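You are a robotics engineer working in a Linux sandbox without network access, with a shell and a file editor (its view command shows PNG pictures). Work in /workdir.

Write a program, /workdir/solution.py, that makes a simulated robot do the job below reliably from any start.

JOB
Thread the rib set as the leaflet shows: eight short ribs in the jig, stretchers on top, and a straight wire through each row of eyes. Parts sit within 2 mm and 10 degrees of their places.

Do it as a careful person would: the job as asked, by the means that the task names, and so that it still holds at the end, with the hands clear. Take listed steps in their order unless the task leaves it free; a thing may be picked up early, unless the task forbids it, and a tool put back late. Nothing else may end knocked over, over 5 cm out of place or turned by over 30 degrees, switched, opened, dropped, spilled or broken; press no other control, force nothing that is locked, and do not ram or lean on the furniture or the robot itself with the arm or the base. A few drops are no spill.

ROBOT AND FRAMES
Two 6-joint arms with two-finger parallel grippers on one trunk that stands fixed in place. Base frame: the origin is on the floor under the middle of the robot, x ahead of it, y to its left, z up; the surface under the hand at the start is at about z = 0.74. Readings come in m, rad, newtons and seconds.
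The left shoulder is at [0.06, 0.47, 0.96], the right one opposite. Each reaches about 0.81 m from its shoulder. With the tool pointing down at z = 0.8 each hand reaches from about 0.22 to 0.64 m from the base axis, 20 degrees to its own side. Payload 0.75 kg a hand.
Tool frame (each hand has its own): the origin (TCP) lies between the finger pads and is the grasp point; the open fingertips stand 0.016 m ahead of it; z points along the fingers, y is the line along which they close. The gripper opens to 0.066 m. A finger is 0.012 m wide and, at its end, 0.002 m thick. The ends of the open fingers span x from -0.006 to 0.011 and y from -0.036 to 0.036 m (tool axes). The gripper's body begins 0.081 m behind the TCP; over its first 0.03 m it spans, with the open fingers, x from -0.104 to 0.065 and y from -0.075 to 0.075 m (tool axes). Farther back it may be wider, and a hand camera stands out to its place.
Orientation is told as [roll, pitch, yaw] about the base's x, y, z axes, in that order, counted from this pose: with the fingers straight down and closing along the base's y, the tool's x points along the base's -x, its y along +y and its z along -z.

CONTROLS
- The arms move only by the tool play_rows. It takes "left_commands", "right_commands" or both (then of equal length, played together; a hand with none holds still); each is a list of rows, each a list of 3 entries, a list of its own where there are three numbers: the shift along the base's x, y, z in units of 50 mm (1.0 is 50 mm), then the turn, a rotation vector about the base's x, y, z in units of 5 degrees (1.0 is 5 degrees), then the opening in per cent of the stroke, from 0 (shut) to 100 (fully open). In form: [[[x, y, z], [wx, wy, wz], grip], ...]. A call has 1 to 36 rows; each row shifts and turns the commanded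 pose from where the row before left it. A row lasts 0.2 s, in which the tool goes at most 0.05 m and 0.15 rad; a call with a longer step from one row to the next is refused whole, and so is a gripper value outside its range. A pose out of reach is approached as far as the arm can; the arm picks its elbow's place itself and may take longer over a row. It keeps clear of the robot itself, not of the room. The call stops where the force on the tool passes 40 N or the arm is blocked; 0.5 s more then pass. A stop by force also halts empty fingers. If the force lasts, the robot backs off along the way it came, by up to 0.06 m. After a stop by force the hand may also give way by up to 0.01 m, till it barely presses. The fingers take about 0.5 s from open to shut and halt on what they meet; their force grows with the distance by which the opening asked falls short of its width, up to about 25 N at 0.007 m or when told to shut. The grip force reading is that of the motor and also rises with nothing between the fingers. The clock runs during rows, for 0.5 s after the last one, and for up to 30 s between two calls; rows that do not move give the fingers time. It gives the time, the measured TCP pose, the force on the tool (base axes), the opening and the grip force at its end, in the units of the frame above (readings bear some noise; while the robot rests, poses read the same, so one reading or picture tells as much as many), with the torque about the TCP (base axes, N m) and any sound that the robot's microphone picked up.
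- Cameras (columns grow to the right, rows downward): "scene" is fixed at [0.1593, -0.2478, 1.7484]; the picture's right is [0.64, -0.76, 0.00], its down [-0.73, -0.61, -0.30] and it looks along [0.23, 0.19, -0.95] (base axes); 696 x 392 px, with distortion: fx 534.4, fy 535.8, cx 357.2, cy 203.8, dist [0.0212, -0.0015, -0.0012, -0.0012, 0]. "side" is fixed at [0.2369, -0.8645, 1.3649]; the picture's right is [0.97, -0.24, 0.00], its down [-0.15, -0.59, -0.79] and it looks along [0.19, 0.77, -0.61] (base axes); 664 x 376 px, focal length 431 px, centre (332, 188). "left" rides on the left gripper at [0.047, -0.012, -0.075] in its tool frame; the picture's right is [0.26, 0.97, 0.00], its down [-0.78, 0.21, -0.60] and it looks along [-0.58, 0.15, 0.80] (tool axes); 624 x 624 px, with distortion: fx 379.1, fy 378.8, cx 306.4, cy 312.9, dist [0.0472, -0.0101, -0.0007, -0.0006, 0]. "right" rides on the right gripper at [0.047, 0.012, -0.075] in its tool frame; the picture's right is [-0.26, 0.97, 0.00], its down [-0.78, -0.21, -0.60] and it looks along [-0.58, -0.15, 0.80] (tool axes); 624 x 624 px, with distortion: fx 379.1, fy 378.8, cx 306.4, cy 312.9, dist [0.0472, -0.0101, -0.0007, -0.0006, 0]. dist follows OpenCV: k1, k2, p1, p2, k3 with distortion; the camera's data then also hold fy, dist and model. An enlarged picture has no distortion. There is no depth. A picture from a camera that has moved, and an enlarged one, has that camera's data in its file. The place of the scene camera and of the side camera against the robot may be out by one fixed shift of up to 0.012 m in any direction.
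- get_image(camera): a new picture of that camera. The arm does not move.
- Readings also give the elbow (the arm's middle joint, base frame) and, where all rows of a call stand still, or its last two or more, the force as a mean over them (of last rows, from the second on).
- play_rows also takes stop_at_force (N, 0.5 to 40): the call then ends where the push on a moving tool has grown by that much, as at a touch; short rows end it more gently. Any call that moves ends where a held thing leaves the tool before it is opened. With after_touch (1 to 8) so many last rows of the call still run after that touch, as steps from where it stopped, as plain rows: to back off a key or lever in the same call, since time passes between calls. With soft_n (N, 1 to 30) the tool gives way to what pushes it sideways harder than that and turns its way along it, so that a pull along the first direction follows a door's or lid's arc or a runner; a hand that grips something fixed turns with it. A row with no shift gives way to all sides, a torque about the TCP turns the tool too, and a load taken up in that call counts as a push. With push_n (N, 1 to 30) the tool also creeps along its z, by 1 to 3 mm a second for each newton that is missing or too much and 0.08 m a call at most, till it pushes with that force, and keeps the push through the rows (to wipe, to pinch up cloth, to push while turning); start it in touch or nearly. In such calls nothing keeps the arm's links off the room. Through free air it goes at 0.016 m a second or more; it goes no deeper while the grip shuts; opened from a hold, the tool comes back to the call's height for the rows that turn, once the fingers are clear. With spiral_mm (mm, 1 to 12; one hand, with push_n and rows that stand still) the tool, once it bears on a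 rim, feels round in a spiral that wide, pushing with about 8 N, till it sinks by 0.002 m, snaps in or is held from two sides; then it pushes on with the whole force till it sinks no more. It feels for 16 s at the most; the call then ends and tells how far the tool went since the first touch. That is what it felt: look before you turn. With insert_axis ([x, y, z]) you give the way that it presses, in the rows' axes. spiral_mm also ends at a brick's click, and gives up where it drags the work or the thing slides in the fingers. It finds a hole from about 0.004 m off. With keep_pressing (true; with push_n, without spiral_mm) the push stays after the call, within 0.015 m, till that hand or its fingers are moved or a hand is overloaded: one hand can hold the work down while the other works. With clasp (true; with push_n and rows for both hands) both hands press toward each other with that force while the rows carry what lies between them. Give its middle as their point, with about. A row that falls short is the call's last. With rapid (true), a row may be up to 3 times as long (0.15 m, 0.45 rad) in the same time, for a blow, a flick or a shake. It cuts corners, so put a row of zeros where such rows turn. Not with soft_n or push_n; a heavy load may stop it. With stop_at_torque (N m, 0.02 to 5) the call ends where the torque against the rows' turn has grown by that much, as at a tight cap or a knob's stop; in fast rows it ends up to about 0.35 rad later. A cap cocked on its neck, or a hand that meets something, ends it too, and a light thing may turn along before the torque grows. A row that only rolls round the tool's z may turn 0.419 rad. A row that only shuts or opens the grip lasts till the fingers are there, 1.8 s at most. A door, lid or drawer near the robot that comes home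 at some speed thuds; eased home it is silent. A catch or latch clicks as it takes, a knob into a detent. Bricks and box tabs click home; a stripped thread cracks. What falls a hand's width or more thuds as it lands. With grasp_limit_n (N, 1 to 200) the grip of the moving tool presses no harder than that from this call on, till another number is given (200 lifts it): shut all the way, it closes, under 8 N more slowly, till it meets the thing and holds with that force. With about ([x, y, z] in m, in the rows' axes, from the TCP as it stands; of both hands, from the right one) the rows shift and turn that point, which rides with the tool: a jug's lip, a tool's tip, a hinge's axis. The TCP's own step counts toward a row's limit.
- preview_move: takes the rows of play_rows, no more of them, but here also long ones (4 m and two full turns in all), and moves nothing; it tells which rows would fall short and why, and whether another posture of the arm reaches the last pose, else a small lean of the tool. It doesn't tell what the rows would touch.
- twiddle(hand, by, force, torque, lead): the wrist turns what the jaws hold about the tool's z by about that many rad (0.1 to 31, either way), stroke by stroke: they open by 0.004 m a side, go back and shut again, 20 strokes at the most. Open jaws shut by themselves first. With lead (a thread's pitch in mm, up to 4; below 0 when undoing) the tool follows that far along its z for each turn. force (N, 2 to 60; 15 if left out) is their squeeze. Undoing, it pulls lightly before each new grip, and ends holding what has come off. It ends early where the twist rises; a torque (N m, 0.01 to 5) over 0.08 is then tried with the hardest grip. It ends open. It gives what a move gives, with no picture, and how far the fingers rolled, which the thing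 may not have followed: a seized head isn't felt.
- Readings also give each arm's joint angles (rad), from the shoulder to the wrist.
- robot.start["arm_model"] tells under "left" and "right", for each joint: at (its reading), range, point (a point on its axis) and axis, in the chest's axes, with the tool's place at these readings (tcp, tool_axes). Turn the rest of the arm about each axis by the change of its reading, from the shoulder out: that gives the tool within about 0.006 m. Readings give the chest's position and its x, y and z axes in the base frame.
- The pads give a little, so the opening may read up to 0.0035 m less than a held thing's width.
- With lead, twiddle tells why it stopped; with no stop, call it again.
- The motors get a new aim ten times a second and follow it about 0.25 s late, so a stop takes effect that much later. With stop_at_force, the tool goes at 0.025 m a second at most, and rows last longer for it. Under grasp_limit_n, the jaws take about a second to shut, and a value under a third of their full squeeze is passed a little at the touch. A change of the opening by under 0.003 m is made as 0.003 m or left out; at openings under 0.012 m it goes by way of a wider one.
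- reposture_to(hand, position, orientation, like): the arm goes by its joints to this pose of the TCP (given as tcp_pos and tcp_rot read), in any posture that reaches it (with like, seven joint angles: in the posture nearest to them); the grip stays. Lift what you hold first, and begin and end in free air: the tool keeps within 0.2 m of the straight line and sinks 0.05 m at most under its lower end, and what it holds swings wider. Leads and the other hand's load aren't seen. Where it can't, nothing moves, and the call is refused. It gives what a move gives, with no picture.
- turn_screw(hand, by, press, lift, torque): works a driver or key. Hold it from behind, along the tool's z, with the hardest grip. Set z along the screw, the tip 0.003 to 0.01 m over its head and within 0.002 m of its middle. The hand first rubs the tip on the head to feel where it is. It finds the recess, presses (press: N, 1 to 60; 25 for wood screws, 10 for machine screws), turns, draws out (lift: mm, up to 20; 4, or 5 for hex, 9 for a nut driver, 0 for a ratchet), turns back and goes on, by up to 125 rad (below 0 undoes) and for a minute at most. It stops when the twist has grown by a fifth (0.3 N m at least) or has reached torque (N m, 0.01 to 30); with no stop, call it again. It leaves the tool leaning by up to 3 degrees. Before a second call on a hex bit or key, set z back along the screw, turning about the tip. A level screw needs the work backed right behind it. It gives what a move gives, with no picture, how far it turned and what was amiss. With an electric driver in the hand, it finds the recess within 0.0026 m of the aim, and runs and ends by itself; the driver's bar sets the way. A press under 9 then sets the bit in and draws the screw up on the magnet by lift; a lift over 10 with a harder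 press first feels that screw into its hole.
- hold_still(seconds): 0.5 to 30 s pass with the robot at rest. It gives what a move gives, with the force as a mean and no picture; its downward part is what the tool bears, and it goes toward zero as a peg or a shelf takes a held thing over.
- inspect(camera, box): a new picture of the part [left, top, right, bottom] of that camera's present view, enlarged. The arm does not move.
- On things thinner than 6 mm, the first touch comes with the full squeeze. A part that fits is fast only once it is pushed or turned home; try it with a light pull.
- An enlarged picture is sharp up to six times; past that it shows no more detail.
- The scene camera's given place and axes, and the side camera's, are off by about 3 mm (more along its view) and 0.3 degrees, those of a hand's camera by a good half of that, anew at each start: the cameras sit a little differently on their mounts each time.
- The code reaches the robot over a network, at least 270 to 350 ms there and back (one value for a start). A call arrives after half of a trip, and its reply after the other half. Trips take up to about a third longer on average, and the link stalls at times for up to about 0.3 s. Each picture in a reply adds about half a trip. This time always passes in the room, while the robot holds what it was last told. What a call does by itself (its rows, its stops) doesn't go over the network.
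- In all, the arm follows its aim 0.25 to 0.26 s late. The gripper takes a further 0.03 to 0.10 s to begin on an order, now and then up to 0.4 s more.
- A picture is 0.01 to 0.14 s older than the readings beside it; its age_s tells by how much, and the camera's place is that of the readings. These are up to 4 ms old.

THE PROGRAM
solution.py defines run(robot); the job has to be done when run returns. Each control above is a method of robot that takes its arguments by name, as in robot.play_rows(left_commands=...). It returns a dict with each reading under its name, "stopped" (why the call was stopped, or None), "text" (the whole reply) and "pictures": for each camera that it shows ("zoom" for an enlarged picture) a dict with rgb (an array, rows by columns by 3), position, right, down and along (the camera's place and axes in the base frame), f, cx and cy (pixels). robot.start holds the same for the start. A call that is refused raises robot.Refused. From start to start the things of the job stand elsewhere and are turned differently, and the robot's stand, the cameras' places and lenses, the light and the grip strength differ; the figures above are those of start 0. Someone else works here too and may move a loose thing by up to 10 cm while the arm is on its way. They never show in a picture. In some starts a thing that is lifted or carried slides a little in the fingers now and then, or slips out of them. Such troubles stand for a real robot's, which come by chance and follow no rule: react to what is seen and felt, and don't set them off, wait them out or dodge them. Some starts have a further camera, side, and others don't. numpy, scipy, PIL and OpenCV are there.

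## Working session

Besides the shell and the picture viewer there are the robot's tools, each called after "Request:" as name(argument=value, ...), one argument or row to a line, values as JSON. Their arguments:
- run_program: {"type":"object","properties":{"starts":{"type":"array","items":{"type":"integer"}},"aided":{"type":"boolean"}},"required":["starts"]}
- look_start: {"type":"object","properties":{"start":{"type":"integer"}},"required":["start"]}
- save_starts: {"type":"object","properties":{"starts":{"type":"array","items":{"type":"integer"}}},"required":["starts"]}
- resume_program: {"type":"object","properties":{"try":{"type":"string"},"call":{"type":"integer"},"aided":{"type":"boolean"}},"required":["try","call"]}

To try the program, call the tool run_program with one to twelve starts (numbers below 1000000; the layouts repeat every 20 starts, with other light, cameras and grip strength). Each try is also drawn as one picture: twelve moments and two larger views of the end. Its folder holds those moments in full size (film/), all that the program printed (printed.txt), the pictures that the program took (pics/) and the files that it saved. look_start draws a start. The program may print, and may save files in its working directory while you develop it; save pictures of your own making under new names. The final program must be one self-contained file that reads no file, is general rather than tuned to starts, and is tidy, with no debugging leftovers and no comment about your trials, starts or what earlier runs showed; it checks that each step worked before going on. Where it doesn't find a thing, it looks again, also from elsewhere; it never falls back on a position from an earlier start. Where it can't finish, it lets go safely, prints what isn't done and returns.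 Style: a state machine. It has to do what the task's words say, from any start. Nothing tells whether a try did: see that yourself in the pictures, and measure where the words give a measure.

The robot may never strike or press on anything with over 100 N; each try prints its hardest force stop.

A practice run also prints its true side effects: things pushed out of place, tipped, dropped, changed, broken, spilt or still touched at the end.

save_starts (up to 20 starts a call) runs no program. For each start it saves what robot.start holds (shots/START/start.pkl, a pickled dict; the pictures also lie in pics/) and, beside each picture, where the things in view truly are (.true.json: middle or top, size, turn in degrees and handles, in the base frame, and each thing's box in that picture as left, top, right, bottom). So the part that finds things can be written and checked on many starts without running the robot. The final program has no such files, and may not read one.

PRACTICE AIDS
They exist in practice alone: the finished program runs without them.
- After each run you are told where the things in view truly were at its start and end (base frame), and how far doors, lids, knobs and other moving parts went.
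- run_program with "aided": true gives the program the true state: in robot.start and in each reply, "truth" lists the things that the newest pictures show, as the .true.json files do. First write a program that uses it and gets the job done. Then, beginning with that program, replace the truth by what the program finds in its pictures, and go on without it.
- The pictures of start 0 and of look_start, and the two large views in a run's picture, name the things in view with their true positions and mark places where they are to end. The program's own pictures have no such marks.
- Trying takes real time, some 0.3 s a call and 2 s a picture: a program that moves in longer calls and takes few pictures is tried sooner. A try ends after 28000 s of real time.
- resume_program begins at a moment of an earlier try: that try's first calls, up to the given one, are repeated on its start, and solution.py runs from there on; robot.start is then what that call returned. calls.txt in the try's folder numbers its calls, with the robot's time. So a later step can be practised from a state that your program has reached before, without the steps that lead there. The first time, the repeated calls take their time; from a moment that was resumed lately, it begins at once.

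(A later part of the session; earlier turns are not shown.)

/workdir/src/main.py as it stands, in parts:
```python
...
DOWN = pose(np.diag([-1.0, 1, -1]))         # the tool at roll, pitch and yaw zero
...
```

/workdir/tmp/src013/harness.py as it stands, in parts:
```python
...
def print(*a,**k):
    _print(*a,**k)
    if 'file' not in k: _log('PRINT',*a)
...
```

```bash
cd /workdir; for s in 40 42 44 46; do echo == $s; n=$(grep -n "held thing" runs/013_start$s/log.txt | head -1 | cut -d: -f1); sed -n "$((n-14)),$((n+8))p" runs/013_start$s/log.txt | cut -c1-200; done
```

```text
== 40
 351  967.2     TRUTH straight wire [ 542. -245.  769.] 88.0 [220.   1.   1.]
 351  967.2   rows r 25 w 1.3 ff 12.8 F [4.5, 7.5, -3.4] 
 351  967.2   move r at [ 539. -327.  778.] miss [24.18 -5.65 4.18 |9.0 14.5 -28.8] q [0.2  0.73 1.46 0.29 0.93 1.59]
 351  967.2   TIP 6.3 top 9.3 88.0
 352  972.6     TRUTH threading jig [ 387. -128.  756.] -97.0 [210. 320.  32.]
 352  972.6     TRUTH short black rib [ 400. -142.  780.] -98.0 [  4. 283.  12.]
 352  972.6     TRUTH short black rib [ 380. -185.  783.] -98.0 [  4. 283.  12.]
 352  972.6     TRUTH short black rib [ 385. -116.  765.] -97.0 [  4. 283.  12.]
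 352  972.6     TRUTH short black rib [393. -51. 765.] -97.0 [  4. 283.  12.]
 352  972.6     TRUTH short black rib [390. -73. 765.] -96.0 [  4. 283.  12.]
 352  972.6     TRUTH short black rib [388. -94. 765.] -97.0 [  4. 283.  12.]
 352  972.6     TRUTH short black rib [ 373. -203.  784.] -97.0 [  4. 283.  12.]
 352  972.6     TRUTH short black rib [ 383. -172.  784.] -102.0 [  4. 283.  12.]
 352  972.6     TRUTH straight wire [ 495. -250.  809.] 65.0 [220.   1.   1.]
 352  972.6   rows r 36 w 0.2 ff 0.4 F [0.3, -0.1, -0.1] stopped in row 17 (right hand): the held thing left the tool; the commanded pose is now the measured one
 352  972.6 PRINT Setback: the right arm has stopped: stopped in row 17 (right hand): the held thing left the tool; the commanded pose is now the measured one.
 352  972.6 STATE recover slot 7 [('r', -65, 35)] real 1256
 353  975.7     TRUTH short black rib [ 401. -142.  768.] -98.0 [  4. 283.  12.]
 353  975.7     TRUTH short black rib [ 381. -182.  768.] -97.0 [  4. 283.  12.]
 353  975.7     TRUTH short black rib [ 375. -200.  768.] -95.0 [  4. 283.  12.]
 353  975.7     TRUTH short black rib [ 387. -157.  769.] -95.0 [  4. 283.  12.]
 353  975.7     TRUTH straight wire [ 495. -246.  767.] 64.0 [220.   1.   1.]
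 353  975.7   rows r 11 w 0.0 ff 0.0 F [3.1, 1.1, -0.2] 
== 42
 364  965.0   move r at [ 395. -181.  787.] miss [-0.13 -1.44 0.51 |0.2 0.1 -1.4] q [0.66 0.54 1.77 0.17 0.76 2.14]
 364  965.0   TIP -0.2 top 8.8 -90.0
 365  967.4     TRUTH straight wire [ 395. -140.  771.] -90.0 [220.   1.   1.]
 365  967.4   rows r 8 w 0.0 ff 18.9 F [-3.5, -3.6, 0.9] 
 365  967.4   move r at [ 396. -164.  788.] miss [-0.56 -0.86 -0.17 |3.2 0.1 -3.1] q [0.7  0.57 1.7  0.13 0.82 2.2 ]
 365  967.4   TIP -0.2 top 9.8 -90.0
 366  970.0     TRUTH straight wire [ 394. -118.  771.] -91.0 [220.   1.   1.]
 366  970.0   rows r 9 w 0.0 ff 19.1 F [-3.8, -4.3, 0.4] 
 366  970.0   move r at [ 393. -142.  788.] miss [-0.51 -1.37 0.01 |2.0 1.4 3.5] q [0.75 0.61 1.62 0.1  0.87 2.28]
 366  970.0   TIP 0.8 top 8.8 -91.0
 367  972.7     TRUTH straight wire [395. -97. 767.] -90.0 [220.   1.   1.]
 367  972.7   rows r 9 w 0.0 ff 12.6 F [-3.9, -3.8, 1.6] 
 367  972.7   move r at [ 394. -120.  787.] miss [-1.10 -0.18 0.87 |3.4 -2.2 5.7] q [0.79 0.67 1.51 0.07 0.94 2.34]
 367  972.7   TIP -2.2 top 2.8 -90.0
 368  973.8   rows r 9 w 0.0 ff 12.3 F [-1.2, -0.5, 0.5] stopped in row 1 (right hand): the held thing left the tool; the commanded pose is now the measured one
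 368  973.8 PRINT Setback: the right arm has stopped: stopped in row 1 (right hand): the held thing left the tool; the commanded pose is now the measured one.
 368  973.8 STATE recover slot 7 [('r', -65, 25)] real 1260
 368  973.8 STATE withdraw_wire slot 7 [('r', -65, 25)] real 1260
 369  978.1   rows r 17 w 0.0 ff 12.2 F [3.3, 3.0, -2.7] 
 369  978.1   move r at [ 394. -203.  786.] miss [-0.81 -0.70 1.73 |3.4 1.0 -2.3] q [0.66 0.54 1.77 0.05 0.83 2.22]
 369  978.1   TIP -2.2 top 2.8 -90.0
 370  981.7   rows r 14 w 0.0 ff 11.9 F [1.2, 0.7, 1.4] 
 370  981.7   travel r at [ 538. -288.  805.] miss [-0.19 0.50 0.15 |-3.5 -5.8 1.7] q [0.34 0.73 1.32 0.06 1.08 1.58]
== 44
 487 1302.3   part wire [-115.03   19.65   26.86 -115.57 -200.35   27.  ] roll -9.9
 488 1304.6   rows r 1 w 14.9 ff 0.1 F [0.7, 0.5, 0.7] 
 489 1307.5   rows r 10 w 14.9 ff 0.0 F [-0.5, -1.3, 1.6] 
 489 1307.5   move r at [ 297. -182.  780.] miss [-0.15 -0.49 0.25 |-2.6 2.0 0.8] q [0.71 0.43 2.06 0.53 0.69 1.88]
 490 1307.5   fit 98 n 394 share 0.78 weak 0.70 [0.33 -0.32 -0.15 |-0.6 -0.2 -0.2] sd [0.07 0.07 0.24 |1.4 1.1 0.7]
 490 1307.5   sight jig ok
 490 1307.5   fit wire n 141 share 0.95 weak 0.95 [-0.00 0.02 -0.00 |0.0 -0.1 -0.6] sd [1.00 0.06 0.50 |60.0 3.0 0.6]
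 490 1307.5   part wire [-114.95   19.66   26.84 -115.61 -200.34   27.01] roll -9.9
 491 1310.0     TRUTH short black rib [408. -78. 765.] -91.0 [  4. 283.  12.]
 491 1310.0     TRUTH straight wire [ 293. -155.  767.] 87.0 [220.   1.   1.]
 491 1310.0   rows r 1 w 0.7 ff 15.3 F [0.5, -1.6, 3.6] 
 491 1310.0 STATE withdraw_wire slot 7 [('r', -65, 25)] real 1777
 492 1315.2     TRUTH short black rib [ 407. -100.  765.] -90.0 [  4. 283.  12.]
 492 1315.2     TRUTH straight wire [ 294. -157.  767.] 87.0 [220.   1.   1.]
 492 1315.2   rows r 24 w 0.0 ff 7.8 F [1.0, -0.1, -0.5] stopped in row 20 (right hand): the held thing left the tool; the commanded pose is now the measured one
 492 1315.2 PRINT Setback: the right arm has stopped: stopped in row 20 (right hand): the held thing left the tool; the commanded pose is now the measured one.
 492 1315.2 STATE recover slot 7 [('r', -65, 25)] real 1797
 492 1315.2 STATE withdraw_wire slot 7 [('r', -65, 25)] real 1797
 493 1317.3   rows r 6 w 0.0 ff 8.0 F [0.8, 1.3, -2.3] 
 493 1317.3   move r at [ 296. -306.  780.] miss [-0.77 -1.54 1.06 |2.7 -5.8 -1.2] q [0.4  0.3  2.31 0.49 0.68 1.59]
 493 1317.3   TIP -0.2 top 1.8 87.0
 494 1325.4   rows r 36 w 0.0 ff 8.1 F [-0.6, -1.2, 0.4] 
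 495 1326.7   rows r 2 w 0.0 ff 8.1 F [0.7, 1.0, 1.5] 
== 46
 545 1426.8   fit 98 n 286 share 0.77 weak 0.68 [0.63 -0.29 -0.25 |-0.9 -1.4 1.6] sd [0.08 0.07 0.37 |1.8 1.8 0.7]
 545 1426.8   sight jig ok
 545 1426.8   fit wire n 145 share 0.98 weak 0.97 [0.00 -0.11 0.01 |0.0 -0.1 -0.7] sd [1.00 0.05 0.50 |60.0 3.0 0.7]
 545 1426.8   part wire [-115.03   22.26   26.86 -115.18 -197.74   26.88] roll -5.0
 546 1428.6   rows r 1 w 15.1 ff 0.1 F [0.2, 0.3, 1.5] 
 547 1431.6   rows r 10 w 15.1 ff 0.0 F [-2.4, -2.0, 1.4] 
 547 1431.6   move r at [ 348. -229.  780.] miss [-0.12 0.36 0.10 |4.6 -0.9 1.6] q [0.55 0.41 2.09 0.51 0.62 1.77]
 548 1431.6   fit 98 n 428 share 0.77 weak 0.64 [0.05 0.23 0.01 |0.7 -0.2 -0.3] sd [0.06 0.07 0.24 |1.3 1.2 0.7]
 548 1431.6   sight jig ok
 548 1431.6   fit wire n 143 share 0.95 weak 0.90 [-0.00 -0.08 0.01 |-0.0 -0.1 -0.4] sd [1.00 0.07 0.50 |60.0 3.0 0.6]
 548 1431.6   part wire [-115.08   22.27   26.87 -115.3  -197.73   26.91] roll -5.0
 549 1434.0     TRUTH straight wire [ 347. -203.  767.] -87.0 [220.   1.   1.]
 549 1434.0   rows r 1 w 0.5 ff 10.0 F [1.7, -1.0, 0.6] 
 549 1434.0 STATE withdraw_wire slot 7 [('r', -65, 35)] real 1960
 550 1439.1   rows r 25 w 0.0 ff 3.1 F [1.5, 1.1, -0.2] stopped in row 20 (right hand): the held thing left the tool; the commanded pose is now the measured one
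 550 1439.1 PRINT Setback: the right arm has stopped: stopped in row 20 (right hand): the held thing left the tool; the commanded pose is now the measured one.
 550 1439.1 STATE recover slot 7 [('r', -65, 35)] real 1982
 550 1439.1 STATE withdraw_wire slot 7 [('r', -65, 35)] real 1982
 551 1441.6   rows r 8 w 0.0 ff 3.0 F [2.5, 1.0, -3.0] 
 551 1441.6   move r at [ 345. -356.  781.] miss [-1.21 -2.44 0.77 |9.7 -3.5 -4.7] q [0.21 0.31 2.27 0.46 0.64 1.45]
 551 1441.6   TIP -0.2 top 1.8 -89.0
 552 1445.1   rows r 13 w 0.0 ff 3.4 F [1.4, 0.7, 1.4] 
 552 1445.1   travel r at [ 421. -400.  801.] miss [2.50 0.50 0.86 |2.4 0.8 -3.9] q [0.04 0.36 2.08 0.44 0.72 1.35]
```

```bash
cd /workdir; for s in 44 46; do echo == $s; a=$(grep -n "FORCED DRAW" runs/013_start$s/log.txt | head -1 | cut -d: -f1); n=$(grep -n "held thing" runs/013_start$s/log.txt | head -1 | cut -d: -f1); sed -n "${a},${n}p" runs/013_start$s/log.txt | grep -v "fit \|bands\|gap\|SEATED\|part rib\|ALONG\|sight\|doubt" | cut -c1-170; done
```

```text
== 44
 478 1266.2 FORCED DRAW 1
 478 1266.2 STATE survey slot 7 [('r', -65, 25)] real 1733
 479 1270.2   rows r 11 w 66.0 ff 0.1 F [2.6, 0.6, 0.7] 
 479 1270.2   travel r at [ 290. -470.  961.] miss [0.00 -0.20 -0.70 |3.0 -5.0 0.0] q [ 0.   -0.37  2.29 -0.    1.22  0.  ]
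 480 1276.7   rows l 28 w 65.7 ff 0.1 F [-4.2, 4.3, 0.1] 
 480 1276.7   travel l at [386.  55. 898.] miss [-1.22 -0.91 -0.12 |1.4 0.1 2.6] q [-0.9   0.46  1.51 -0.03  0.84  1.81]
 482 1284.0   rows l 28 w 65.7 ff 0.1 F [2.6, -0.3, 0.1] 
 482 1284.0   travel l at [289. 471. 961.] miss [0.60 0.70 -1.30 |0.0 0.0 2.0] q [ 0.   -0.37  2.28  0.    1.23  0.01]
 483 1290.4   rows r 27 w 66.0 ff 0.1 F [-1.4, -1.1, 0.9] 
 483 1290.4   travel r at [ 392. -193.  894.] miss [2.35 -0.15 1.11 |1.3 -0.6 3.2] q [ 0.63  0.2   1.93  0.23  0.71 -2.14]
 484 1290.4 STATE draw_wire slot 7 [('r', -65, 25)] real 1757
 485 1300.1   rows r 36 w 66.0 ff 0.0 F [1.0, 0.0, 1.1] 
 486 1302.3   rows r 6 w 66.0 ff 0.0 F [-0.5, -1.1, 0.4] 
 486 1302.3   travel r at [ 307. -195.  831.] miss [0.86 -0.27 1.25 |1.1 1.7 5.2] q [0.66 0.3  2.04 0.45 0.84 1.95]
 487 1302.3   part wire [-115.03   19.65   26.86 -115.57 -200.35   27.  ] roll -9.9
 488 1304.6   rows r 1 w 14.9 ff 0.1 F [0.7, 0.5, 0.7] 
 489 1307.5   rows r 10 w 14.9 ff 0.0 F [-0.5, -1.3, 1.6] 
 489 1307.5   move r at [ 297. -182.  780.] miss [-0.15 -0.49 0.25 |-2.6 2.0 0.8] q [0.71 0.43 2.06 0.53 0.69 1.88]
 490 1307.5   part wire [-114.95   19.66   26.84 -115.61 -200.34   27.01] roll -9.9
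 491 1310.0     TRUTH short black rib [408. -78. 765.] -91.0 [  4. 283.  12.]
 491 1310.0     TRUTH straight wire [ 293. -155.  767.] 87.0 [220.   1.   1.]
 491 1310.0   rows r 1 w 0.7 ff 15.3 F [0.5, -1.6, 3.6] 
 491 1310.0 STATE withdraw_wire slot 7 [('r', -65, 25)] real 1777
 492 1315.2     TRUTH short black rib [ 407. -100.  765.] -90.0 [  4. 283.  12.]
 492 1315.2     TRUTH straight wire [ 294. -157.  767.] 87.0 [220.   1.   1.]
 492 1315.2   rows r 24 w 0.0 ff 7.8 F [1.0, -0.1, -0.5] stopped in row 20 (right hand): the held thing left the tool; the commanded pose is now the measured one
== 46
 536 1389.4 FORCED DRAW 1
 536 1389.4 STATE survey slot 7 [('r', -65, 35)] real 1915
 537 1395.4   rows r 22 w 65.5 ff 0.1 F [0.6, -0.1, -2.7] 
 537 1395.4   travel r at [ 289. -468.  960.] miss [1.10 1.50 0.00 |-2.0 0.0 0.0] q [ 0.   -0.37  2.29  0.    1.23  0.  ]
 538 1401.7   rows l 27 w 66.0 ff 0.1 F [-4.5, 5.0, -0.5] 
 538 1401.7   travel l at [437.   6. 901.] miss [-0.34 0.66 -0.09 |0.1 0.4 -2.4] q [-0.86  0.67  1.14 -0.11  0.96  1.79]
 540 1408.6   rows l 27 w 66.0 ff 0.0 F [2.3, 0.2, -0.3] 
 540 1408.6   travel l at [290. 470. 961.] miss [0.10 -0.10 -0.60 |2.0 -2.0 2.0] q [ 0.   -0.37  2.28 -0.    1.23  0.  ]
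 541 1414.9   rows r 27 w 65.5 ff 0.2 F [-2.4, -1.7, 0.1] 
 541 1414.9   travel r at [ 438. -237.  900.] miss [-0.14 -1.14 0.18 |1.1 -0.7 1.5] q [ 0.46  0.22  1.89  0.32  0.73 -2.32]
 542 1414.9 STATE draw_wire slot 7 [('r', -65, 35)] real 1939
 543 1424.5   rows r 36 w 65.5 ff 0.0 F [1.0, -0.2, 1.2] 
 544 1426.8   rows r 6 w 65.5 ff 0.1 F [1.2, 0.4, 0.5] 
 544 1426.8   travel r at [ 351. -242.  833.] miss [-0.65 -0.88 1.24 |1.2 -1.5 3.2] q [0.51 0.27 2.08 0.43 0.76 1.83]
 545 1426.8   part wire [-115.03   22.26   26.86 -115.18 -197.74   26.88] roll -5.0
 546 1428.6   rows r 1 w 15.1 ff 0.1 F [0.2, 0.3, 1.5] 
 547 1431.6   rows r 10 w 15.1 ff 0.0 F [-2.4, -2.0, 1.4] 
 547 1431.6   move r at [ 348. -229.  780.] miss [-0.12 0.36 0.10 |4.6 -0.9 1.6] q [0.55 0.41 2.09 0.51 0.62 1.77]
 548 1431.6   part wire [-115.08   22.27   26.87 -115.3  -197.73   26.91] roll -5.0
 549 1434.0     TRUTH straight wire [ 347. -203.  767.] -87.0 [220.   1.   1.]
 549 1434.0   rows r 1 w 0.5 ff 10.0 F [1.7, -1.0, 0.6] 
 549 1434.0 STATE withdraw_wire slot 7 [('r', -65, 35)] real 1960
 550 1439.1   rows r 25 w 0.0 ff 3.1 F [1.5, 1.1, -0.2] stopped in row 20 (right hand): the held thing left the tool; the commanded pose is now the measured one
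```

```bash
cd /workdir; cat src/p1_shapes.py | sed -n 1,211p
```

```text
"""Threads the rib set: eight ribs into the jig, then a wire through each row of eyes.

Lengths are in mm and poses are 4 x 4 matrices.  The hand cameras fit edge models of the jig, the holders and the
parts; from these fits the program learns how far each arm's readings lie from the truth, and from its own moves how
far each arm trails its command.  The class Job at the end is the state machine.
"""
import contextlib
import functools
import itertools

import cv2
import numpy as np
from scipy.linalg import block_diag, cho_factor, cho_solve, eigh
from scipy.ndimage import gaussian_filter1d, maximum_filter1d
from scipy.optimize import linear_sum_assignment
from scipy.spatial import ConvexHull
from scipy.spatial.transform import Rotation


# ---------------------------------------------------------------------------------------------------------- poses

def pose(rot=None, at=(0, 0, 0)):
    out = np.eye(4)
    if rot is not None:
        out[:3, :3] = rot
    out[:3, 3] = at
    return out


def shift(x=0, y=0, z=0):
    return pose(None, (x, y, z))


def spin(axis, rad):
    """The rotation about the axis 0, 1 or 2."""
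    out, a, b = np.eye(3), (axis + 1) % 3, (axis + 2) % 3
    out[a, a] = out[b, b] = np.cos(rad)
    out[b, a], out[a, b] = np.sin(rad), -np.sin(rad)
    return out


def turn(axis, degrees):
    return pose(spin("xyz".index(axis), np.radians(degrees)))


def inverse(t):
    return pose(t[:3, :3].T, -t[:3, :3].T @ t[:3, 3])


def apply(t, points):
    return np.asarray(points, float) @ t[:3, :3].T + t[:3, 3]


def rotvec(rot):
    return Rotation.from_matrix(rot).as_rotvec()


def from_twist(x):
    return pose(Rotation.from_rotvec(x[3:]).as_matrix(), x[:3])


def to_twist(t):
    return np.r_[t[:3, 3], rotvec(t[:3, :3])]


def adjoint(t):
    """Carries a small twist from a pose's own frame to the frame that it is given in."""
    out = block_diag(t[:3, :3], t[:3, :3])
    out[:3, 3:] = np.cross(t[:3, 3], t[:3, :3].T).T
    return out


def spread(mm, rad):
    """The covariance of a twist with these standard deviations."""
    return np.diag(np.r_[np.ones(3) * mm, np.ones(3) * rad] ** 2)


def carry(t, cov):
    return adjoint(t) @ cov @ adjoint(t).T


def heading(t):
    return np.degrees(np.arctan2(t[1, 0], t[0, 0]))


def on_table(t):
    """The nearest pose that stands flat on the table."""
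    return shift(t[0, 3], t[1, 3], TABLE) @ turn("z", heading(t))


# --------------------------------------------------------------------------------------------------------- shapes
# The jig and the holders have their origin on the table under their middle, and x along the parts that they hold.
# A rib has its origin on the rod's axis at the joint, x toward the top eye and z toward the stretcher.

TABLE = 740.5
JIG_SLOTS = (3.5 - np.arange(8)) * 22.0         # from the left to the right
RACK_SLOTS = (3.5 - np.arange(8)) * 24.0
WIRE_SLOTS = (18.0, -18.0)
JIG_SEAT, RACK_SEAT, WIRE_SEAT = 21.45, 20.7, 17.9
COMBS = ((135.0, 26.46), (-115.0, 32.0))        # x and top of the comb for the top eyes and for the stretcher eyes
COMB_END, GROOVE_DEPTH = 96.0, 5.75
RIB_TIP, RIB_EYE, STRETCHER_EYE, STRETCHER_HEIGHT = -144.8, 135.0, -115.3, 5.45
WIRE_END, WIRE_RADIUS = 110.0, 0.6
PAD_MIDDLE, FINGER_END = 3.5, 16.7              # along the tool's x and z
FINGER_THICKNESS, FINGER_SLOPE = 1.74, 24.1     # at its end, and of its outer face in degrees

NOTHING, PLATE, COMB, FINGER, WOOD, ROD, MASK = range(7)     # stuffs; a mask covers edges but has none


class Shape:
    """A set of convex solids, each given by its corners and its stuff."""

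    def __init__(self, solids):
        self.solids, self.base, edges = [], solids[0][1], []
        for corners, stuff in solids:
            corners = np.asarray(corners, float)
            planes = ConvexHull(corners).equations
            planes = planes[np.unique(np.round(planes, 4) + 0.0, axis=0, return_index=True)[1]]
            touching = np.abs(corners @ planes[:, :3].T + planes[:, 3]) < 1e-4
            for a, b in itertools.combinations(range(len(planes)), 2):
                both = corners[touching[:, a] & touching[:, b]]
                if len(both) > 1 and stuff != MASK:
                    along = both @ np.cross(planes[a, :3], planes[b, :3])
                    edges.append((both[along.argmin()], both[along.argmax()]))
            self.solids.append((corners, planes, stuff))
        self.edges = np.array(edges)


def block(x0, x1, y0, y1, z0, z1, lead=0, cut=(0, 0, 0, 0)):
    """The corners of a box whose four sides are cut back by `cut` over the top `lead` of its height."""
    layers = [(z0, (0, 0, 0, 0)), (z1, cut)] + [(z1 - lead, (0, 0, 0, 0))] * (lead > 0)
    return [(x, y, z) for z, (a, b, c, d) in layers for x in (x0 + a, x1 - b) for y in (y0 + c, y1 - d)]


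def rod(x0, x1, z, radius):
    angles = (np.arange(8) + 0.5) * np.pi / 4
    return [(x, 1.03 * radius * np.cos(a), z + 1.03 * radius * np.sin(a)) for x in (x0, x1) for a in angles]


def eye(x, z):
    return [(x + 3.22 * np.cos(a), y, z + 3.22 * np.sin(a)) for y in (-1.17, 1.17) for a in np.arange(12) * np.pi / 6]


def teeth(slots, half_slot, half_length):
    """The stretches of a rail that its slots leave standing."""
    slots = np.sort(slots)
    return list(zip(np.r_[-half_length, slots + half_slot], np.r_[slots - half_slot, half_length]))


def rib_mask(y, z, way=1):
    """Covers a rib in a slot, so that its holder is fitted alike with and without it."""
    parts = block(RIB_TIP, 138.3, -1.9, 1.9, -2, 3.3), block(-119, 6, -1.9, 1.9, 2, 8.8)
    return [(np.array(part) * (way, 1, 1) + (0, y, z), MASK) for part in parts]


def jig_shape():
    solids = [(block(-159.8, 159.8, -104.9, 104.9, 0, 5.4), PLATE),
              (block(-154, -145.25, -COMB_END, COMB_END, 5.4, 26.46, 4, (0, 3, 0, 0)), COMB)]
    for x, top in COMBS:
        solids.append((block(x - 11, x + 11, -COMB_END, COMB_END, 5.4, 17.5), COMB))
        for a, b in teeth(JIG_SLOTS, 1.79, COMB_END):
            solids += [(block(x - 11, x - 0.87, a, b, 17.5, top, 4, (0, 2.2, 2.47, 2.47)), COMB),
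                       (block(x + 0.87, x + 11, a, b, 17.5, top, 4, (2.2, 0, 2.47, 2.47)), COMB),
                       (block(x - 0.87, x + 0.87, a, b, 17.5, top - GROOVE_DEPTH), COMB)]
        solids += [(block(x - 11, x - 5, y - 1.79, y + 1.79, 17.5, 19.9), COMB) for y in JIG_SLOTS]
    solids += [(block(138.47, 146, y - 1.79, y + 1.79, 17.5, 26.46, 4, (3, 0, 0, 0)), COMB) for y in JIG_SLOTS]
    return Shape(solids + [part for y in JIG_SLOTS for part in rib_mask(y, JIG_SEAT)])


def rack_shape():
    solids = [(block(-150, 150, -102.5, 102.5, 0, 7.8), WOOD)]
    for x in (-90, 90):
        solids.append((block(x - 5, x + 5, -94, 94, 7.8, 19.2), WOOD))
        solids += [(block(x - 5, x + 5, a, b, 19.2, 28.1, 1.2, (0, 0, 0.85, 0.85)), WOOD)
                   for a, b in teeth(RACK_SLOTS, 1.8, 94)]
    return Shape(solids + [part for y in RACK_SLOTS for way in (1, -1) for part in rib_mask(y, RACK_SEAT, way)])


def wire_rack_shape():
    solids = [(block(-115, 115, -37.5, 37.5, 0, 7.6), WOOD)]
    for x in (-70, 70):
        solids.append((block(x - 4, x + 4, -28, 28, 7.6, 17.2), WOOD))
        solids += [(block(x - 4, x + 4, a, b, 17.2, 19.7, 1.3, (0, 0, 1.1, 1.1)), WOOD)
                   for a, b in teeth(WIRE_SLOTS, 1, 28)]
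    return Shape(solids + [(block(-WIRE_END, WIRE_END, y - 1, y + 1, 17.2, 18.8), MASK) for y in WIRE_SLOTS])


def finger_solids(width, stuff, margin=0.0):
    outline = [(x, y, FINGER_END + margin) for x in (-1.42 - margin, 8.52 + margin)
               for y in (-margin, FINGER_THICKNESS + margin)]
    outline += [(x, y, -28.3) for x in (-17.4 - margin, 17.25 + margin) for y in (4.6 - margin, 21.9 + margin)]
    return [([(x, side * (width / 2 + y), z) for x, y, z in outline], stuff) for side in (-1, 1)]


def knuckle_solids(width):
    outline = ((17, -26), (23.5, -38), (26.5, -48), (26.5, -70), (-28, -70), (-17, -26))
    return [([(x, side * (width / 2 + y), z) for x, z in outline for y in ((16 - z) * 0.085, 34)], MASK)
            for side in (-1, 1)]


@functools.lru_cache(None)
def hand_mask(width):
    return Shape(finger_solids(width, MASK, 0.7) + knuckle_solids(width))


RIB = Shape([(rod(-141, 132.1, 0, 1.5), ROD), (rod(-112.4, -5.85, STRETCHER_HEIGHT, 1.27), ROD),
             (eye(RIB_EYE, 0), MASK), (eye(STRETCHER_EYE, STRETCHER_HEIGHT), MASK),
             (rod(RIB_TIP, -141, 0, 1.45), MASK), (block(-5.85, 5.63, -1.64, 1.64, -1.85, 7.63), MASK)])
RIB_MASK = Shape(rib_mask(0, 0))
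WIRE_MASK = Shape([(block(-WIRE_END, WIRE_END, -1, 1, -0.7, 0.9), MASK)])
COMB_MASK = Shape([(block(x - 11, x + 11, -COMB_END, COMB_END, 5.4, top), MASK) for x, top in COMBS])
```

```bash
cd /workdir; for s in 36 37 39 41 43 45 47; do echo == $s; a=$(grep -n "FORCED DRAW" runs/013_start$s/log.txt | head -1 | cut -d: -f1); sed -n "${a},\$p" runs/013_start$s/log.txt | awk '/STATE draw_wire/{p=1} /STATE take_wire/{exit} p' | grep "rows r 1 \|withdraw\|TRUTH str\|rows r 2[0-9]\|PRINT" | cut -c1-130 | head -14; done
```

```text
== 36
 342  931.4   rows r 1 w 15.1 ff 0.1 F [-4.2, -2.5, 0.7] 
 345  936.4   rows r 1 w 0.3 ff 13.3 F [-4.8, -3.1, 1.3] 
 346  940.8     TRUTH straight wire [ 545. -102.  762.] 90.0 [220.   1.   1.]
 347  942.0   rows r 1 w 14.3 ff 0.0 F [2.5, 0.9, -1.8] 
 351  957.5   rows r 28 w 65.6 ff 0.1 F [0.6, 0.5, 1.4] 
 355  962.5   rows r 1 w 15.5 ff 0.1 F [3.3, 2.2, -1.6] 
 358  967.4   rows r 1 w 0.9 ff 10.4 F [-3.5, -1.0, 0.2] 
 358  967.4 STATE withdraw_wire slot 7 [('r', -65, 25)] real 1240
 359  973.2     TRUTH straight wire [ 545. -231.  764.] 90.0 [220.   1.   1.]
 359  973.2   rows r 25 w 0.5 ff 10.1 F [5.0, 1.6, -2.2] 
 360  981.3     TRUTH straight wire [ 411. -337.  792.] -111.0 [220.   1.   1.]
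 361  982.3     TRUTH straight wire [ 412. -337.  789.] -111.0 [220.   1.   1.]
 361  982.3   rows r 1 w 0.5 ff 9.8 F [0.9, -0.3, 1.7] 
 365  989.0   rows r 1 w 14.5 ff 0.1 F [-0.5, 0.3, 0.1] 
== 37
 546 1454.0   rows r 1 w 15.6 ff 0.1 F [-2.8, -1.6, 0.8] 
 549 1459.1   rows r 1 w 0.5 ff 8.8 F [-1.3, -0.3, 2.0] 
 549 1459.1 STATE withdraw_wire slot 7 [('r', -66, 10)] real 1875
 550 1464.9   rows r 25 w 0.5 ff 8.0 F [2.3, 0.9, -2.6] 
 554 1473.2     TRUTH straight wire [ 387. -396.  759.] -90.0 [220.   1.   1.]
 555 1474.4   rows r 1 w 13.5 ff 0.0 F [-2.1, -0.3, 1.1] 
 560 1494.0   rows r 28 w 65.5 ff 0.0 F [2.7, 0.1, 0.1] 
== 39
 474 1236.1   rows r 1 w 15.5 ff 0.1 F [-0.3, -2.8, -0.1] 
 477 1241.3   rows r 1 w 0.5 ff 9.4 F [-2.0, -3.6, 0.3] 
 479 1247.4   rows r 1 w 14.6 ff 0.0 F [-0.7, 0.0, 0.0] 
 487 1264.5   rows r 1 w 15.5 ff 0.1 F [-1.8, -2.5, 0.1] 
 490 1269.6   rows r 1 w 0.5 ff 9.2 F [-3.0, -3.8, 1.5] 
 490 1269.6 STATE withdraw_wire slot 7 [('l', -65, 20)] real 1731
 491 1275.5     TRUTH straight wire [ 346. -182.  769.] -90.0 [220.   1.   1.]
 491 1275.5   rows r 25 w 0.5 ff 9.2 F [2.5, 3.4, -2.3] 
 492 1279.3     TRUTH straight wire [ 464. -268.  790.] -86.0 [220.   1.   1.]
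 496 1286.2   rows r 1 w 13.5 ff 0.0 F [0.4, 0.5, -0.3] 
 501 1305.5   rows r 28 w 65.7 ff 0.1 F [3.5, 0.0, 0.9] 
== 41
 523 1330.9   rows r 1 w 15.1 ff 0.1 F [-0.3, -0.5, 1.5] 
 526 1336.1   rows r 1 w 0.6 ff 9.2 F [-1.0, -2.0, 0.6] 
 528 1341.6   rows r 1 w 13.4 ff 0.1 F [3.0, 2.1, -1.4] 
 536 1359.2   rows r 1 w 15.1 ff 0.0 F [-1.9, -2.2, -0.4] 
 539 1364.3   rows r 1 w 0.6 ff 8.9 F [-1.4, -1.8, 1.0] 
 539 1364.3 STATE withdraw_wire slot 7 [('r', -65, 25)] real 1810
 540 1370.0   rows r 24 w 0.6 ff 8.0 F [2.7, 2.4, -2.1] 
 541 1373.6     TRUTH straight wire [ 388. -339.  789.] -76.0 [220.   1.   1.]
 543 1376.0     TRUTH straight wire [ 386. -339.  772.] -75.0 [220.   1.   1.]
 544 1377.3     TRUTH straight wire [ 388. -339.  774.] -75.0 [220.   1.   1.]
 547 1382.3   rows r 1 w 13.7 ff 0.0 F [0.2, -0.2, 2.2] 
 553 1408.2   rows r 27 w 66.1 ff 0.0 F [-2.4, -2.6, 0.8] 
== 43
 438 1231.6   rows r 1 w 14.6 ff 0.0 F [-1.1, -1.8, 0.5] 
 441 1236.7   rows r 1 w 0.3 ff 18.6 F [-2.4, -4.2, 2.1] 
 441 1236.7 STATE withdraw_wire slot 7 [('l', -66, 5)] real 1642
 442 1242.5   rows r 25 w 0.3 ff 18.5 F [2.6, 2.0, -2.2] 
 443 1250.6     TRUTH straight wire [ 425. -251.  793.] -113.0 [220.   1.   1.]
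 444 1251.6   rows r 1 w 0.3 ff 18.6 F [0.1, 0.4, 1.4] 
 448 1257.7   rows r 1 w 14.3 ff 0.2 F [-0.3, -1.2, 0.9] 
 450 1264.5   rows r 21 w 65.5 ff 0.2 F [2.2, 3.2, -1.5] 
 452 1271.6   rows r 28 w 65.5 ff 0.1 F [3.2, 1.0, 0.8] 
== 45
 464 1242.1   rows r 1 w 15.0 ff 0.1 F [0.5, 1.2, 1.6] 
 467 1247.4   rows r 1 w 0.3 ff 10.9 F [-1.8, -2.1, 1.0] 
 467 1247.4 STATE withdraw_wire slot 7 [('l', -65, 25)] real 1629
 468 1253.2   rows r 24 w 0.3 ff 10.9 F [2.8, 3.0, -1.7] 
 469 1256.7     TRUTH straight wire [ 429. -237.  789.] -77.0 [220.   1.   1.]
 471 1259.2     TRUTH straight wire [ 431. -239.  771.] -77.0 [220.   1.   1.]
 473 1263.3   rows r 1 w 14.4 ff 0.1 F [0.3, 0.2, 0.2] 
 479 1290.4   rows r 28 w 65.9 ff 0.0 F [-2.9, -4.0, -0.3] 
== 47
 443 1184.5   rows r 1 w 14.5 ff 0.1 F [-0.9, -1.3, 1.7] 
 446 1189.7   rows r 1 w 0.2 ff 19.3 F [-0.6, -2.2, 1.2] 
 446 1189.7 STATE withdraw_wire slot 7 [('l', -65, 20)] real 1629
 447 1195.5   rows r 25 w 0.0 ff 19.3 F [2.9, 1.9, -2.5] 
 453 1206.7   rows r 1 w 14.3 ff 0.1 F [0.9, 0.0, 1.5] 
 455 1213.3   rows r 20 w 14.3 ff 0.0 F [2.9, 0.1, -0.2] 
 459 1233.0   rows r 28 w 65.6 ff 0.2 F [-4.2, -4.4, -0.2] 
```

```bash
cd /workdir; cat tmp/pic.py; ls runs/013_start44 | head -8; ls runs/013_start44/pics | tail -3; sed -n '488,494p' runs/013_start44/calls.txt | cut -c1-150; python3 tmp/pic.py 013_start44:490 013_start46:548 013_start45:466
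```

```text
import sys,pickle,glob,os,cv2,numpy as np
def picof(run):
    d=f'/workdir/runs/{run}'; start,calls=pickle.load(open(d+'/calls.pkl','rb'))
    files=sorted(glob.glob(d+'/pics/*.png'),key=lambda f:int(os.path.basename(f).split('_')[0]))
    files=[f for f in files if not os.path.basename(f).startswith('000_')]
    out={};k=0
    for n,(fn,_,rep) in enumerate(calls,1):
        if rep.get('pictures'): out[n]=files[k] if k<len(files) else None; k+=1
    return out
if __name__=='__main__':
    ims=[]
    for a in sys.argv[1:]:
        p=a.split(':'); im=cv2.imread(picof(p[0])[int(p[1])])
        if len(p)>2:
            x,y,w=map(int,p[2].split(',')); im=im[y:y+w,x:x+w]
        im=np.clip(255*(im/255.)**.8,0,255).astype(np.uint8)
        im=cv2.resize(im,(800,800),interpolation=cv2.INTER_CUBIC); cv2.putText(im,a,(5,15),0,.5,(0,255,255)); ims.append(im)
    while len(ims)%2: ims.append(ims[0]*0)
    cv2.imwrite('/workdir/tmp/m.png',np.vstack([np.hstack(ims[i:i+2]) for i in range(0,len(ims),2)]))
calls.pkl
calls.txt
film
film.png
log.txt
o0000_l.jpg
o0000_r.jpg
o0003_l.jpg
640_right.png
642_right.json
642_right.png
488 1304.6 s play_rows
489 1307.5 s play_rows
490 1307.9 s get_image
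491 1310.0 s play_rows
492 1315.2 s play_rows
493 1317.3 s play_rows
494 1325.4 s play_rows
```

View /workdir/tmp/m.png

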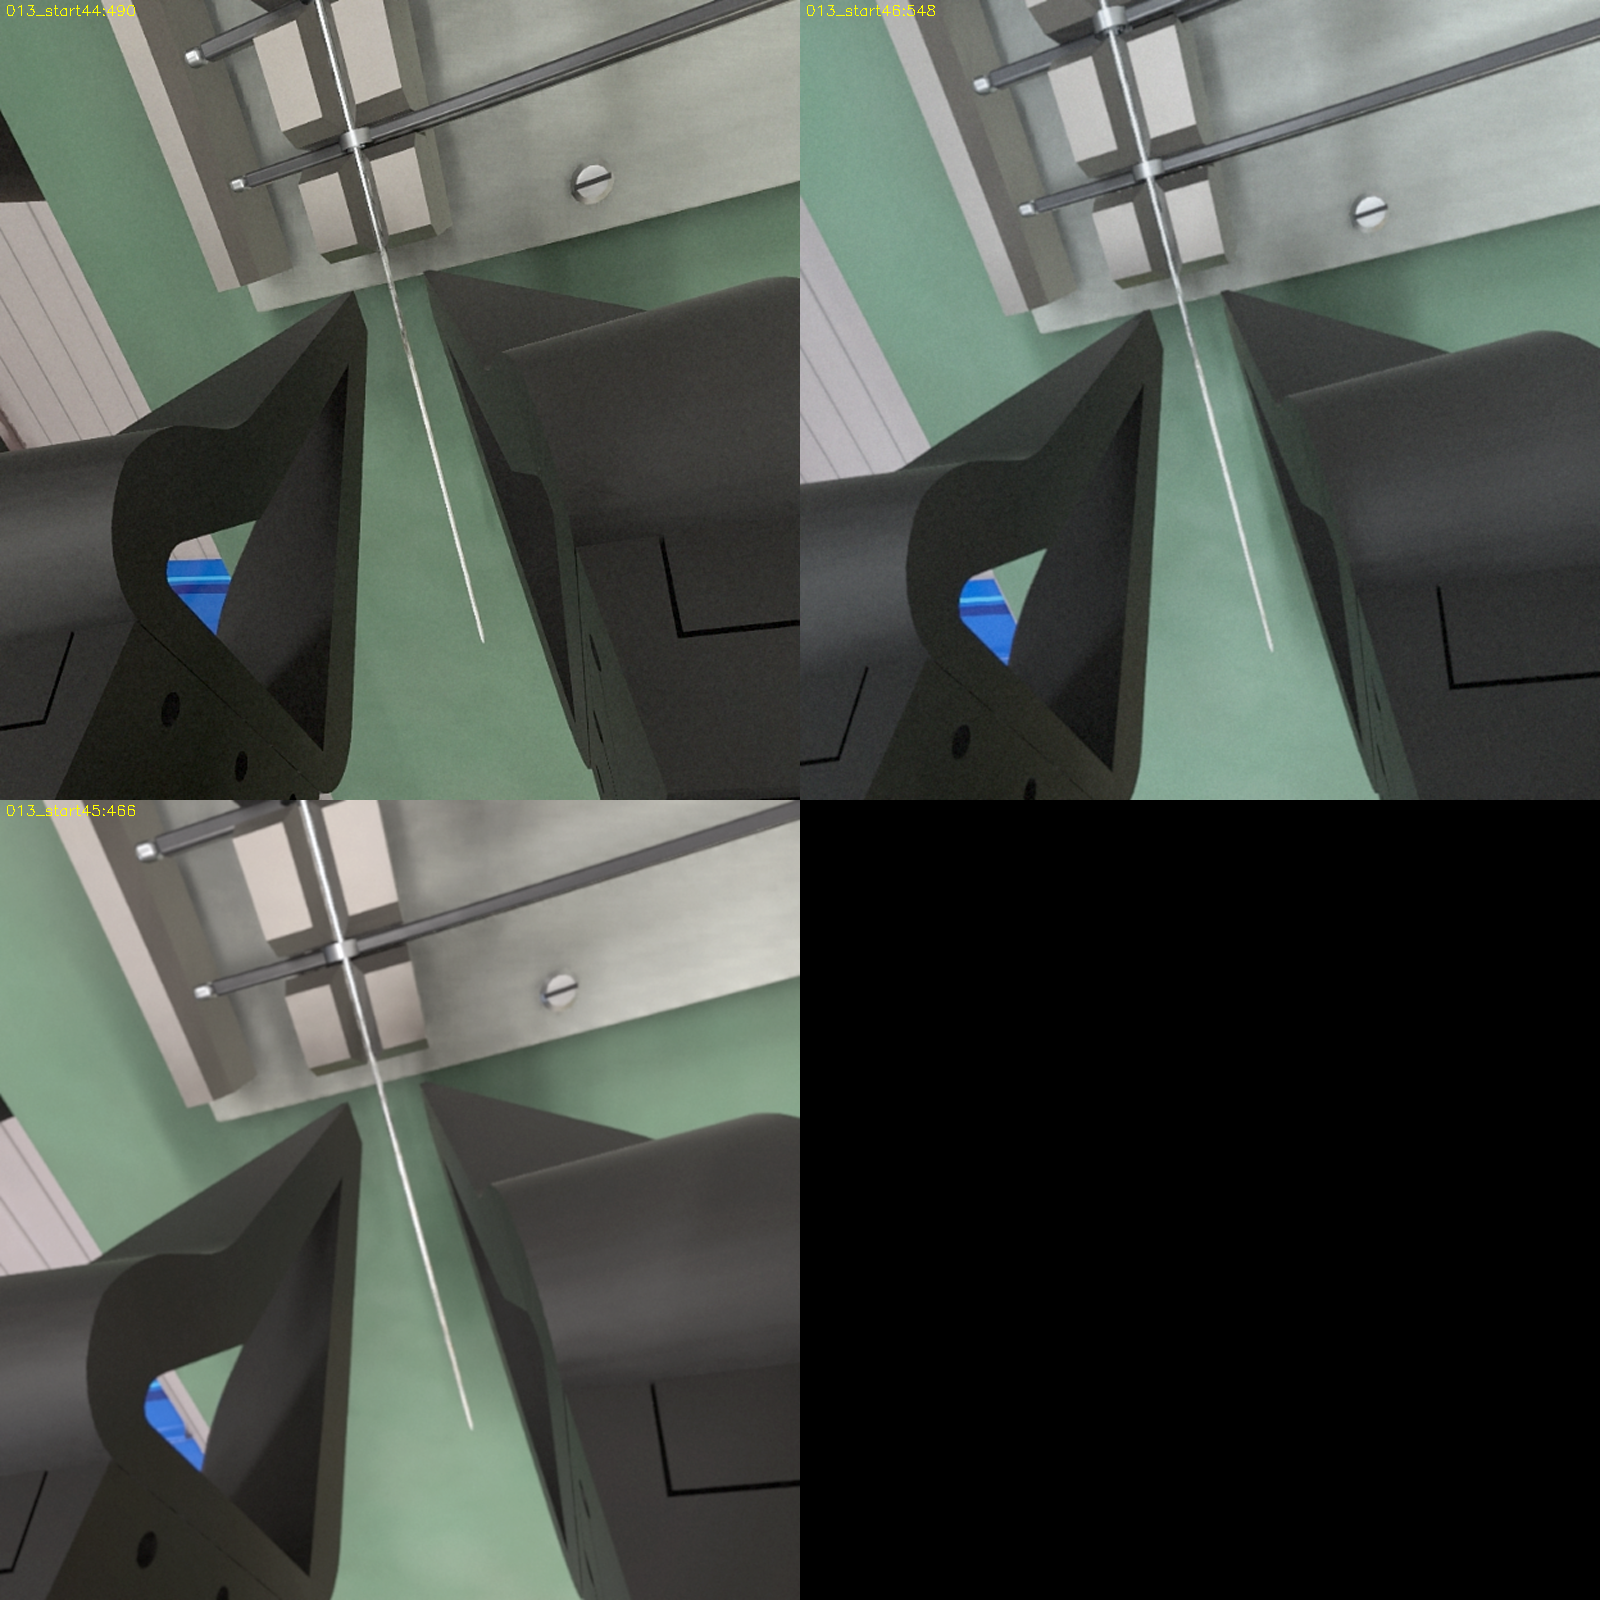

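```bash
cd /workdir; cp solution.py tmp/solution013.py; cat > solution.py <<'E'
import numpy as np
def show(r):
    W=[(np.round(np.array(w['centre'])*1e3).tolist(),w['yaw'],np.round(np.array(w['foot_top_z'])*1e3).tolist()) for w in r.get('truth') or [] if w['name'] in('straight wire','threading jig')]
    print(np.round(np.array(r['right_tcp_pos'])*1e3,1),r['right_gripper_width'],r['right_finger_force'],r['right_contact_force'],r.get('stopped'),W)
def run(robot):
    show(robot.start)
    robot.get_image(camera='right')
    for i in range(8):
        show(robot.play_rows(right_commands=[[[0,-0.1,0],[0,0,0],0]]*2,grasp_limit_n=3 if i<4 else 10))
        if i in(1,3,7): robot.get_image(camera='right')
E
```

```text
(no output)
```

Request:
resume_program(
  try="013_start44",
  call=491,
  aided=true,
)

```text
start 44: the program ran to its end; ended at 1323 s after 12 calls; force stops 0; side effects: set lace0 is still touched; picture: runs/014_start44/film.png
truly, at the start (base frame, m): threading jig middle [0.41, -0.065, 0.756], turned -90.0 degrees; short black rib middle [0.407, 0.279, 0.764], turned -90.0 degrees; short black rib middle [0.407, 0.255, 0.764], turned -90.0 degrees; short black rib middle [0.413, 0.231, 0.764], turned 90.0 degrees; short black rib middle [0.407, 0.207, 0.764], turned -90.0 degrees; short black rib middle [0.407, 0.183, 0.764], turned -90.0 degrees; short black rib middle [0.413, 0.159, 0.764], turned 90.0 degrees; short black rib middle [0.407, 0.135, 0.764], turned -90.0 degrees; short black rib middle [0.407, 0.111, 0.764], turned -90.0 degrees; straight wire middle [0.425, -0.336, 0.759], turned -96.0 degrees; straight wire middle [0.389, -0.332, 0.759], turned -96.0 degrees; wire holder middle [0.407, -0.334,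 0.75], turned -96.0 degrees; long rib holder middle [0.41, 0.195, 0.754], turned -90.0 degrees; rib set leaflet middle [0.717, -0.17, 0.873], turned -91.0 degrees
truly, at the end (base frame, m): threading jig middle [0.41, -0.065, 0.756], turned -90.0 degrees; short black rib middle [0.407, -0.098, 0.765], turned -90.0 degrees; short black rib middle [0.407, -0.12, 0.765], turned -90.0 degrees; short black rib middle [0.406, -0.142, 0.765], turned -90.0 degrees; short black rib middle [0.406, 0.012, 0.765], turned -90.0 degrees; short black rib middle [0.407, -0.01, 0.765], turned -90.0 degrees; short black rib middle [0.407, -0.032, 0.765], turned -90.0 degrees; short black rib middle [0.407, -0.078, 0.765], turned -91.0 degrees; short black rib middle [0.407, -0.054, 0.765], turned -90.0 degrees; straight wire middle [0.294, -0.2, 0.767], turned 89.0 degrees; straight wire middle [0.545, -0.066, 0.762], turned 90.0 degrees; wire holder middle [0.403, -0.334, 0.75], turned -96.0 degrees; long rib holder middle [0.41, 0.194, 0.754], turned -90.0 degrees; rib set leaflet middle [0.717, -0.17, 0.873], turned -91.0 degrees
[ 295.3 -181.6  777.9] 0.0007 15.4 [0.7, -1.7, 1.8] None [([410.0, -65.0, 756.0], -90.0, [740.0, 772.0]), ([293.0, -155.0, 767.0], 87.0, [766.0, 768.0]), ([545.0, -66.0, 762.0], 90.0, [761.0, 763.0])]
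[ 295.6 -181.9  777.5] 0.0007 15.5 [4.1, 9.0, -0.2] None [([410.0, -65.0, 756.0], -90.0, [740.0, 772.0]), ([293.0, -155.0, 767.0], 87.0, [766.0, 768.0])]
[ 296.  -190.8  778.4] 0.0007 15.6 [4.5, 10.0, 0.6] None [([410.0, -65.0, 756.0], -90.0, [740.0, 772.0]), ([294.0, -155.0, 767.0], 88.0, [766.0, 768.0])]
[ 296.2 -200.   777.8] 0.0003 15.4 [4.3, 9.8, 0.6] None [([410.0, -65.0, 756.0], -90.0, [740.0, 772.0]), ([294.0, -155.0, 767.0], 88.0, [766.0, 768.0])]
[ 295.9 -209.7  777.6] 0.0003 14.9 [4.3, 10.0, 0.0] None [([410.0, -65.0, 756.0], -90.0, [740.0, 772.0]), ([294.0, -155.0, 767.0], 89.0, [766.0, 768.0])]
[ 297.2 -220.5  777.3] 0.0 14.3 [4.3, 7.0, 0.3] None [([410.0, -65.0, 756.0], -90.0, [740.0, 772.0]), ([295.0, -163.0, 767.0], 90.0, [766.0, 768.0])]
[ 296.9 -235.7  776.9] 0.0003 15.6 [3.1, 4.2, -0.4] None [([410.0, -65.0, 756.0], -90.0, [740.0, 772.0]), ([295.0, -178.0, 767.0], 90.0, [766.0, 769.0])]
[ 296.7 -247.1  777. ] 0.0003 14.7 [3.2, 3.3, -0.2] None [([410.0, -65.0, 756.0], -90.0, [740.0, 772.0]), ([294.0, -190.0, 767.0], 90.0, [766.0, 769.0])]
[ 296.4 -256.9  777.4] 0.0003 14.9 [4.2, 3.2, 0.1] None [([410.0, -65.0, 756.0], -90.0, [740.0, 772.0]), ([294.0, -200.0, 767.0], 89.0, [766.0, 768.0])]
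```

```bash
cd /workdir; for s in 36 37 38 44 46; do echo == $s; grep -n "PRINT" runs/013_start$s/log.txt | cut -c1-120 | head -6; done; for s in $(seq 36 47); do echo $s $(grep -c "DOWN . False" runs/013_start$s/log.txt) $(grep -c "DOWN" runs/013_start$s/log.txt) $(grep "TRUTH long rib holder\|TRUTH threading\|TRUTH wire holder" runs/013_start$s/log.txt | sed 's/.*TRUTH //; s/threading jig/J/; s/long rib holder/R/; s/wire holder/W/; s/\[2[0-9. ]*\]$//; s/\[ *7[0-9. ]*\]$//' | tr -d '.' | tr -s ' ' | head -9); done
```

```text
== 36
1516: 371 1009.0 PRINT Setback: a rib seems to have left its slot.
1639: 384 1058.7 PRINT Setback: the rib is not where it was.
1767: 400 1115.9 PRINT Setback: the rib is not where it was.
== 37
124:  31  106.8 PRINT Setback: the rib holder is not to be found.
2482: 635 1669.4 PRINT Setback: the jig is not where it was.
== 38
1245: 299  780.7 PRINT Setback: the wire has left its groove.
1333: 311  821.6 PRINT Setback: the wire has left its groove.
== 44
1982: 492 1315.2 PRINT Setback: the right arm has stopped: stopped in row 20 (right hand): the held thing left the tool;
2069: 506 1360.3 PRINT Setback: a rib seems to have left its slot.
2154: 516 1398.5 PRINT Setback: a wire is missing.
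2239: 526 1439.2 PRINT Setback: a wire is missing.
2325: 537 1482.7 PRINT Setback: a wire is missing.
2410: 547 1520.7 PRINT Setback: a wire is missing.
== 46
809: 238  596.2 PRINT Setback: the right arm has stopped: out of reach.
2226: 550 1439.1 PRINT Setback: the right arm has stopped: stopped in row 20 (right hand): the held thing left the tool;
2326: 567 1492.0 PRINT Setback: a wire is missing.
2415: 578 1537.8 PRINT Setback: a wire is missing.
2503: 590 1578.5 PRINT Setback: a wire is missing.
2592: 601 1619.9 PRINT Setback: a wire is missing.
36 0 9 J [410 -15 756] -900 R [410 245 754] -900 W [ 429 -343 750] -1110 W [ 427 -342 750] -1110
37 0 8 J [ 410 -115 756] -900 R [410 145 754] -900 W [ 409 -398 750] -900 W [ 407 -398 750] -900
38 0 8 J [410 35 756] -900 R [414 294 754] -890 W [ 419 -252 750] -880 R [414 296 754] -890 R [413 298 754] -890 W [ 417 -252 750] -880
39 0 8 J [460 35 756] -900 R [460 295 754] -900 W [ 476 -267 750] -860 W [ 480 -266 750] -860 W [ 482 -266 750] -860
40 3 11 J [ 410 -115 756] -900 W [ 384 -399 750] -1100 R [410 145 754] -900 J [ 410 -119 756] -910 J [ 387 -128 756] -970
41 0 8 J [410 -15 756] -900 R [410 245 754] -900 W [ 415 -330 750] -740 W [ 413 -331 750] -750 W [ 411 -331 750] -750 W [ 409 -332 750] -750 W [ 407 -333 750] -750 W [ 405 -333 750] -760
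42 0 8 J [510 35 756] -900 R [510 295 754] -900 W [ 549 -261 750] -720 R [510 297 754] -900 W [ 551 -261 750] -710
43 0 8 J [410 35 756] -900 R [410 295 754] -900 W [ 407 -244 750] -1130 R [410 297 754] -900
44 0 8 J [410 -65 756] -900 W [ 407 -334 750] -960 R [410 195 754] -900 R [410 193 754] -900 W [ 404 -334 750] -950
45 0 8 J [460 35 756] -900 R [461 293 754] -880 W [ 448 -236 750] -760 R [461 291 754] -880 W [ 451 -236 750] -770
46 3 10 J [ 460 -115 756] -900 R [460 145 754] -900 W [ 439 -377 750] -920 R [460 147 754] -900 R [458 144 754] -900 W [ 437 -377 750] -920
47 1 9 J [460 35 756] -900 R [460 295 754] -900 W [ 465 -258 750] -870 R [460 297 754] -900 W [ 463 -258 750] -870
```

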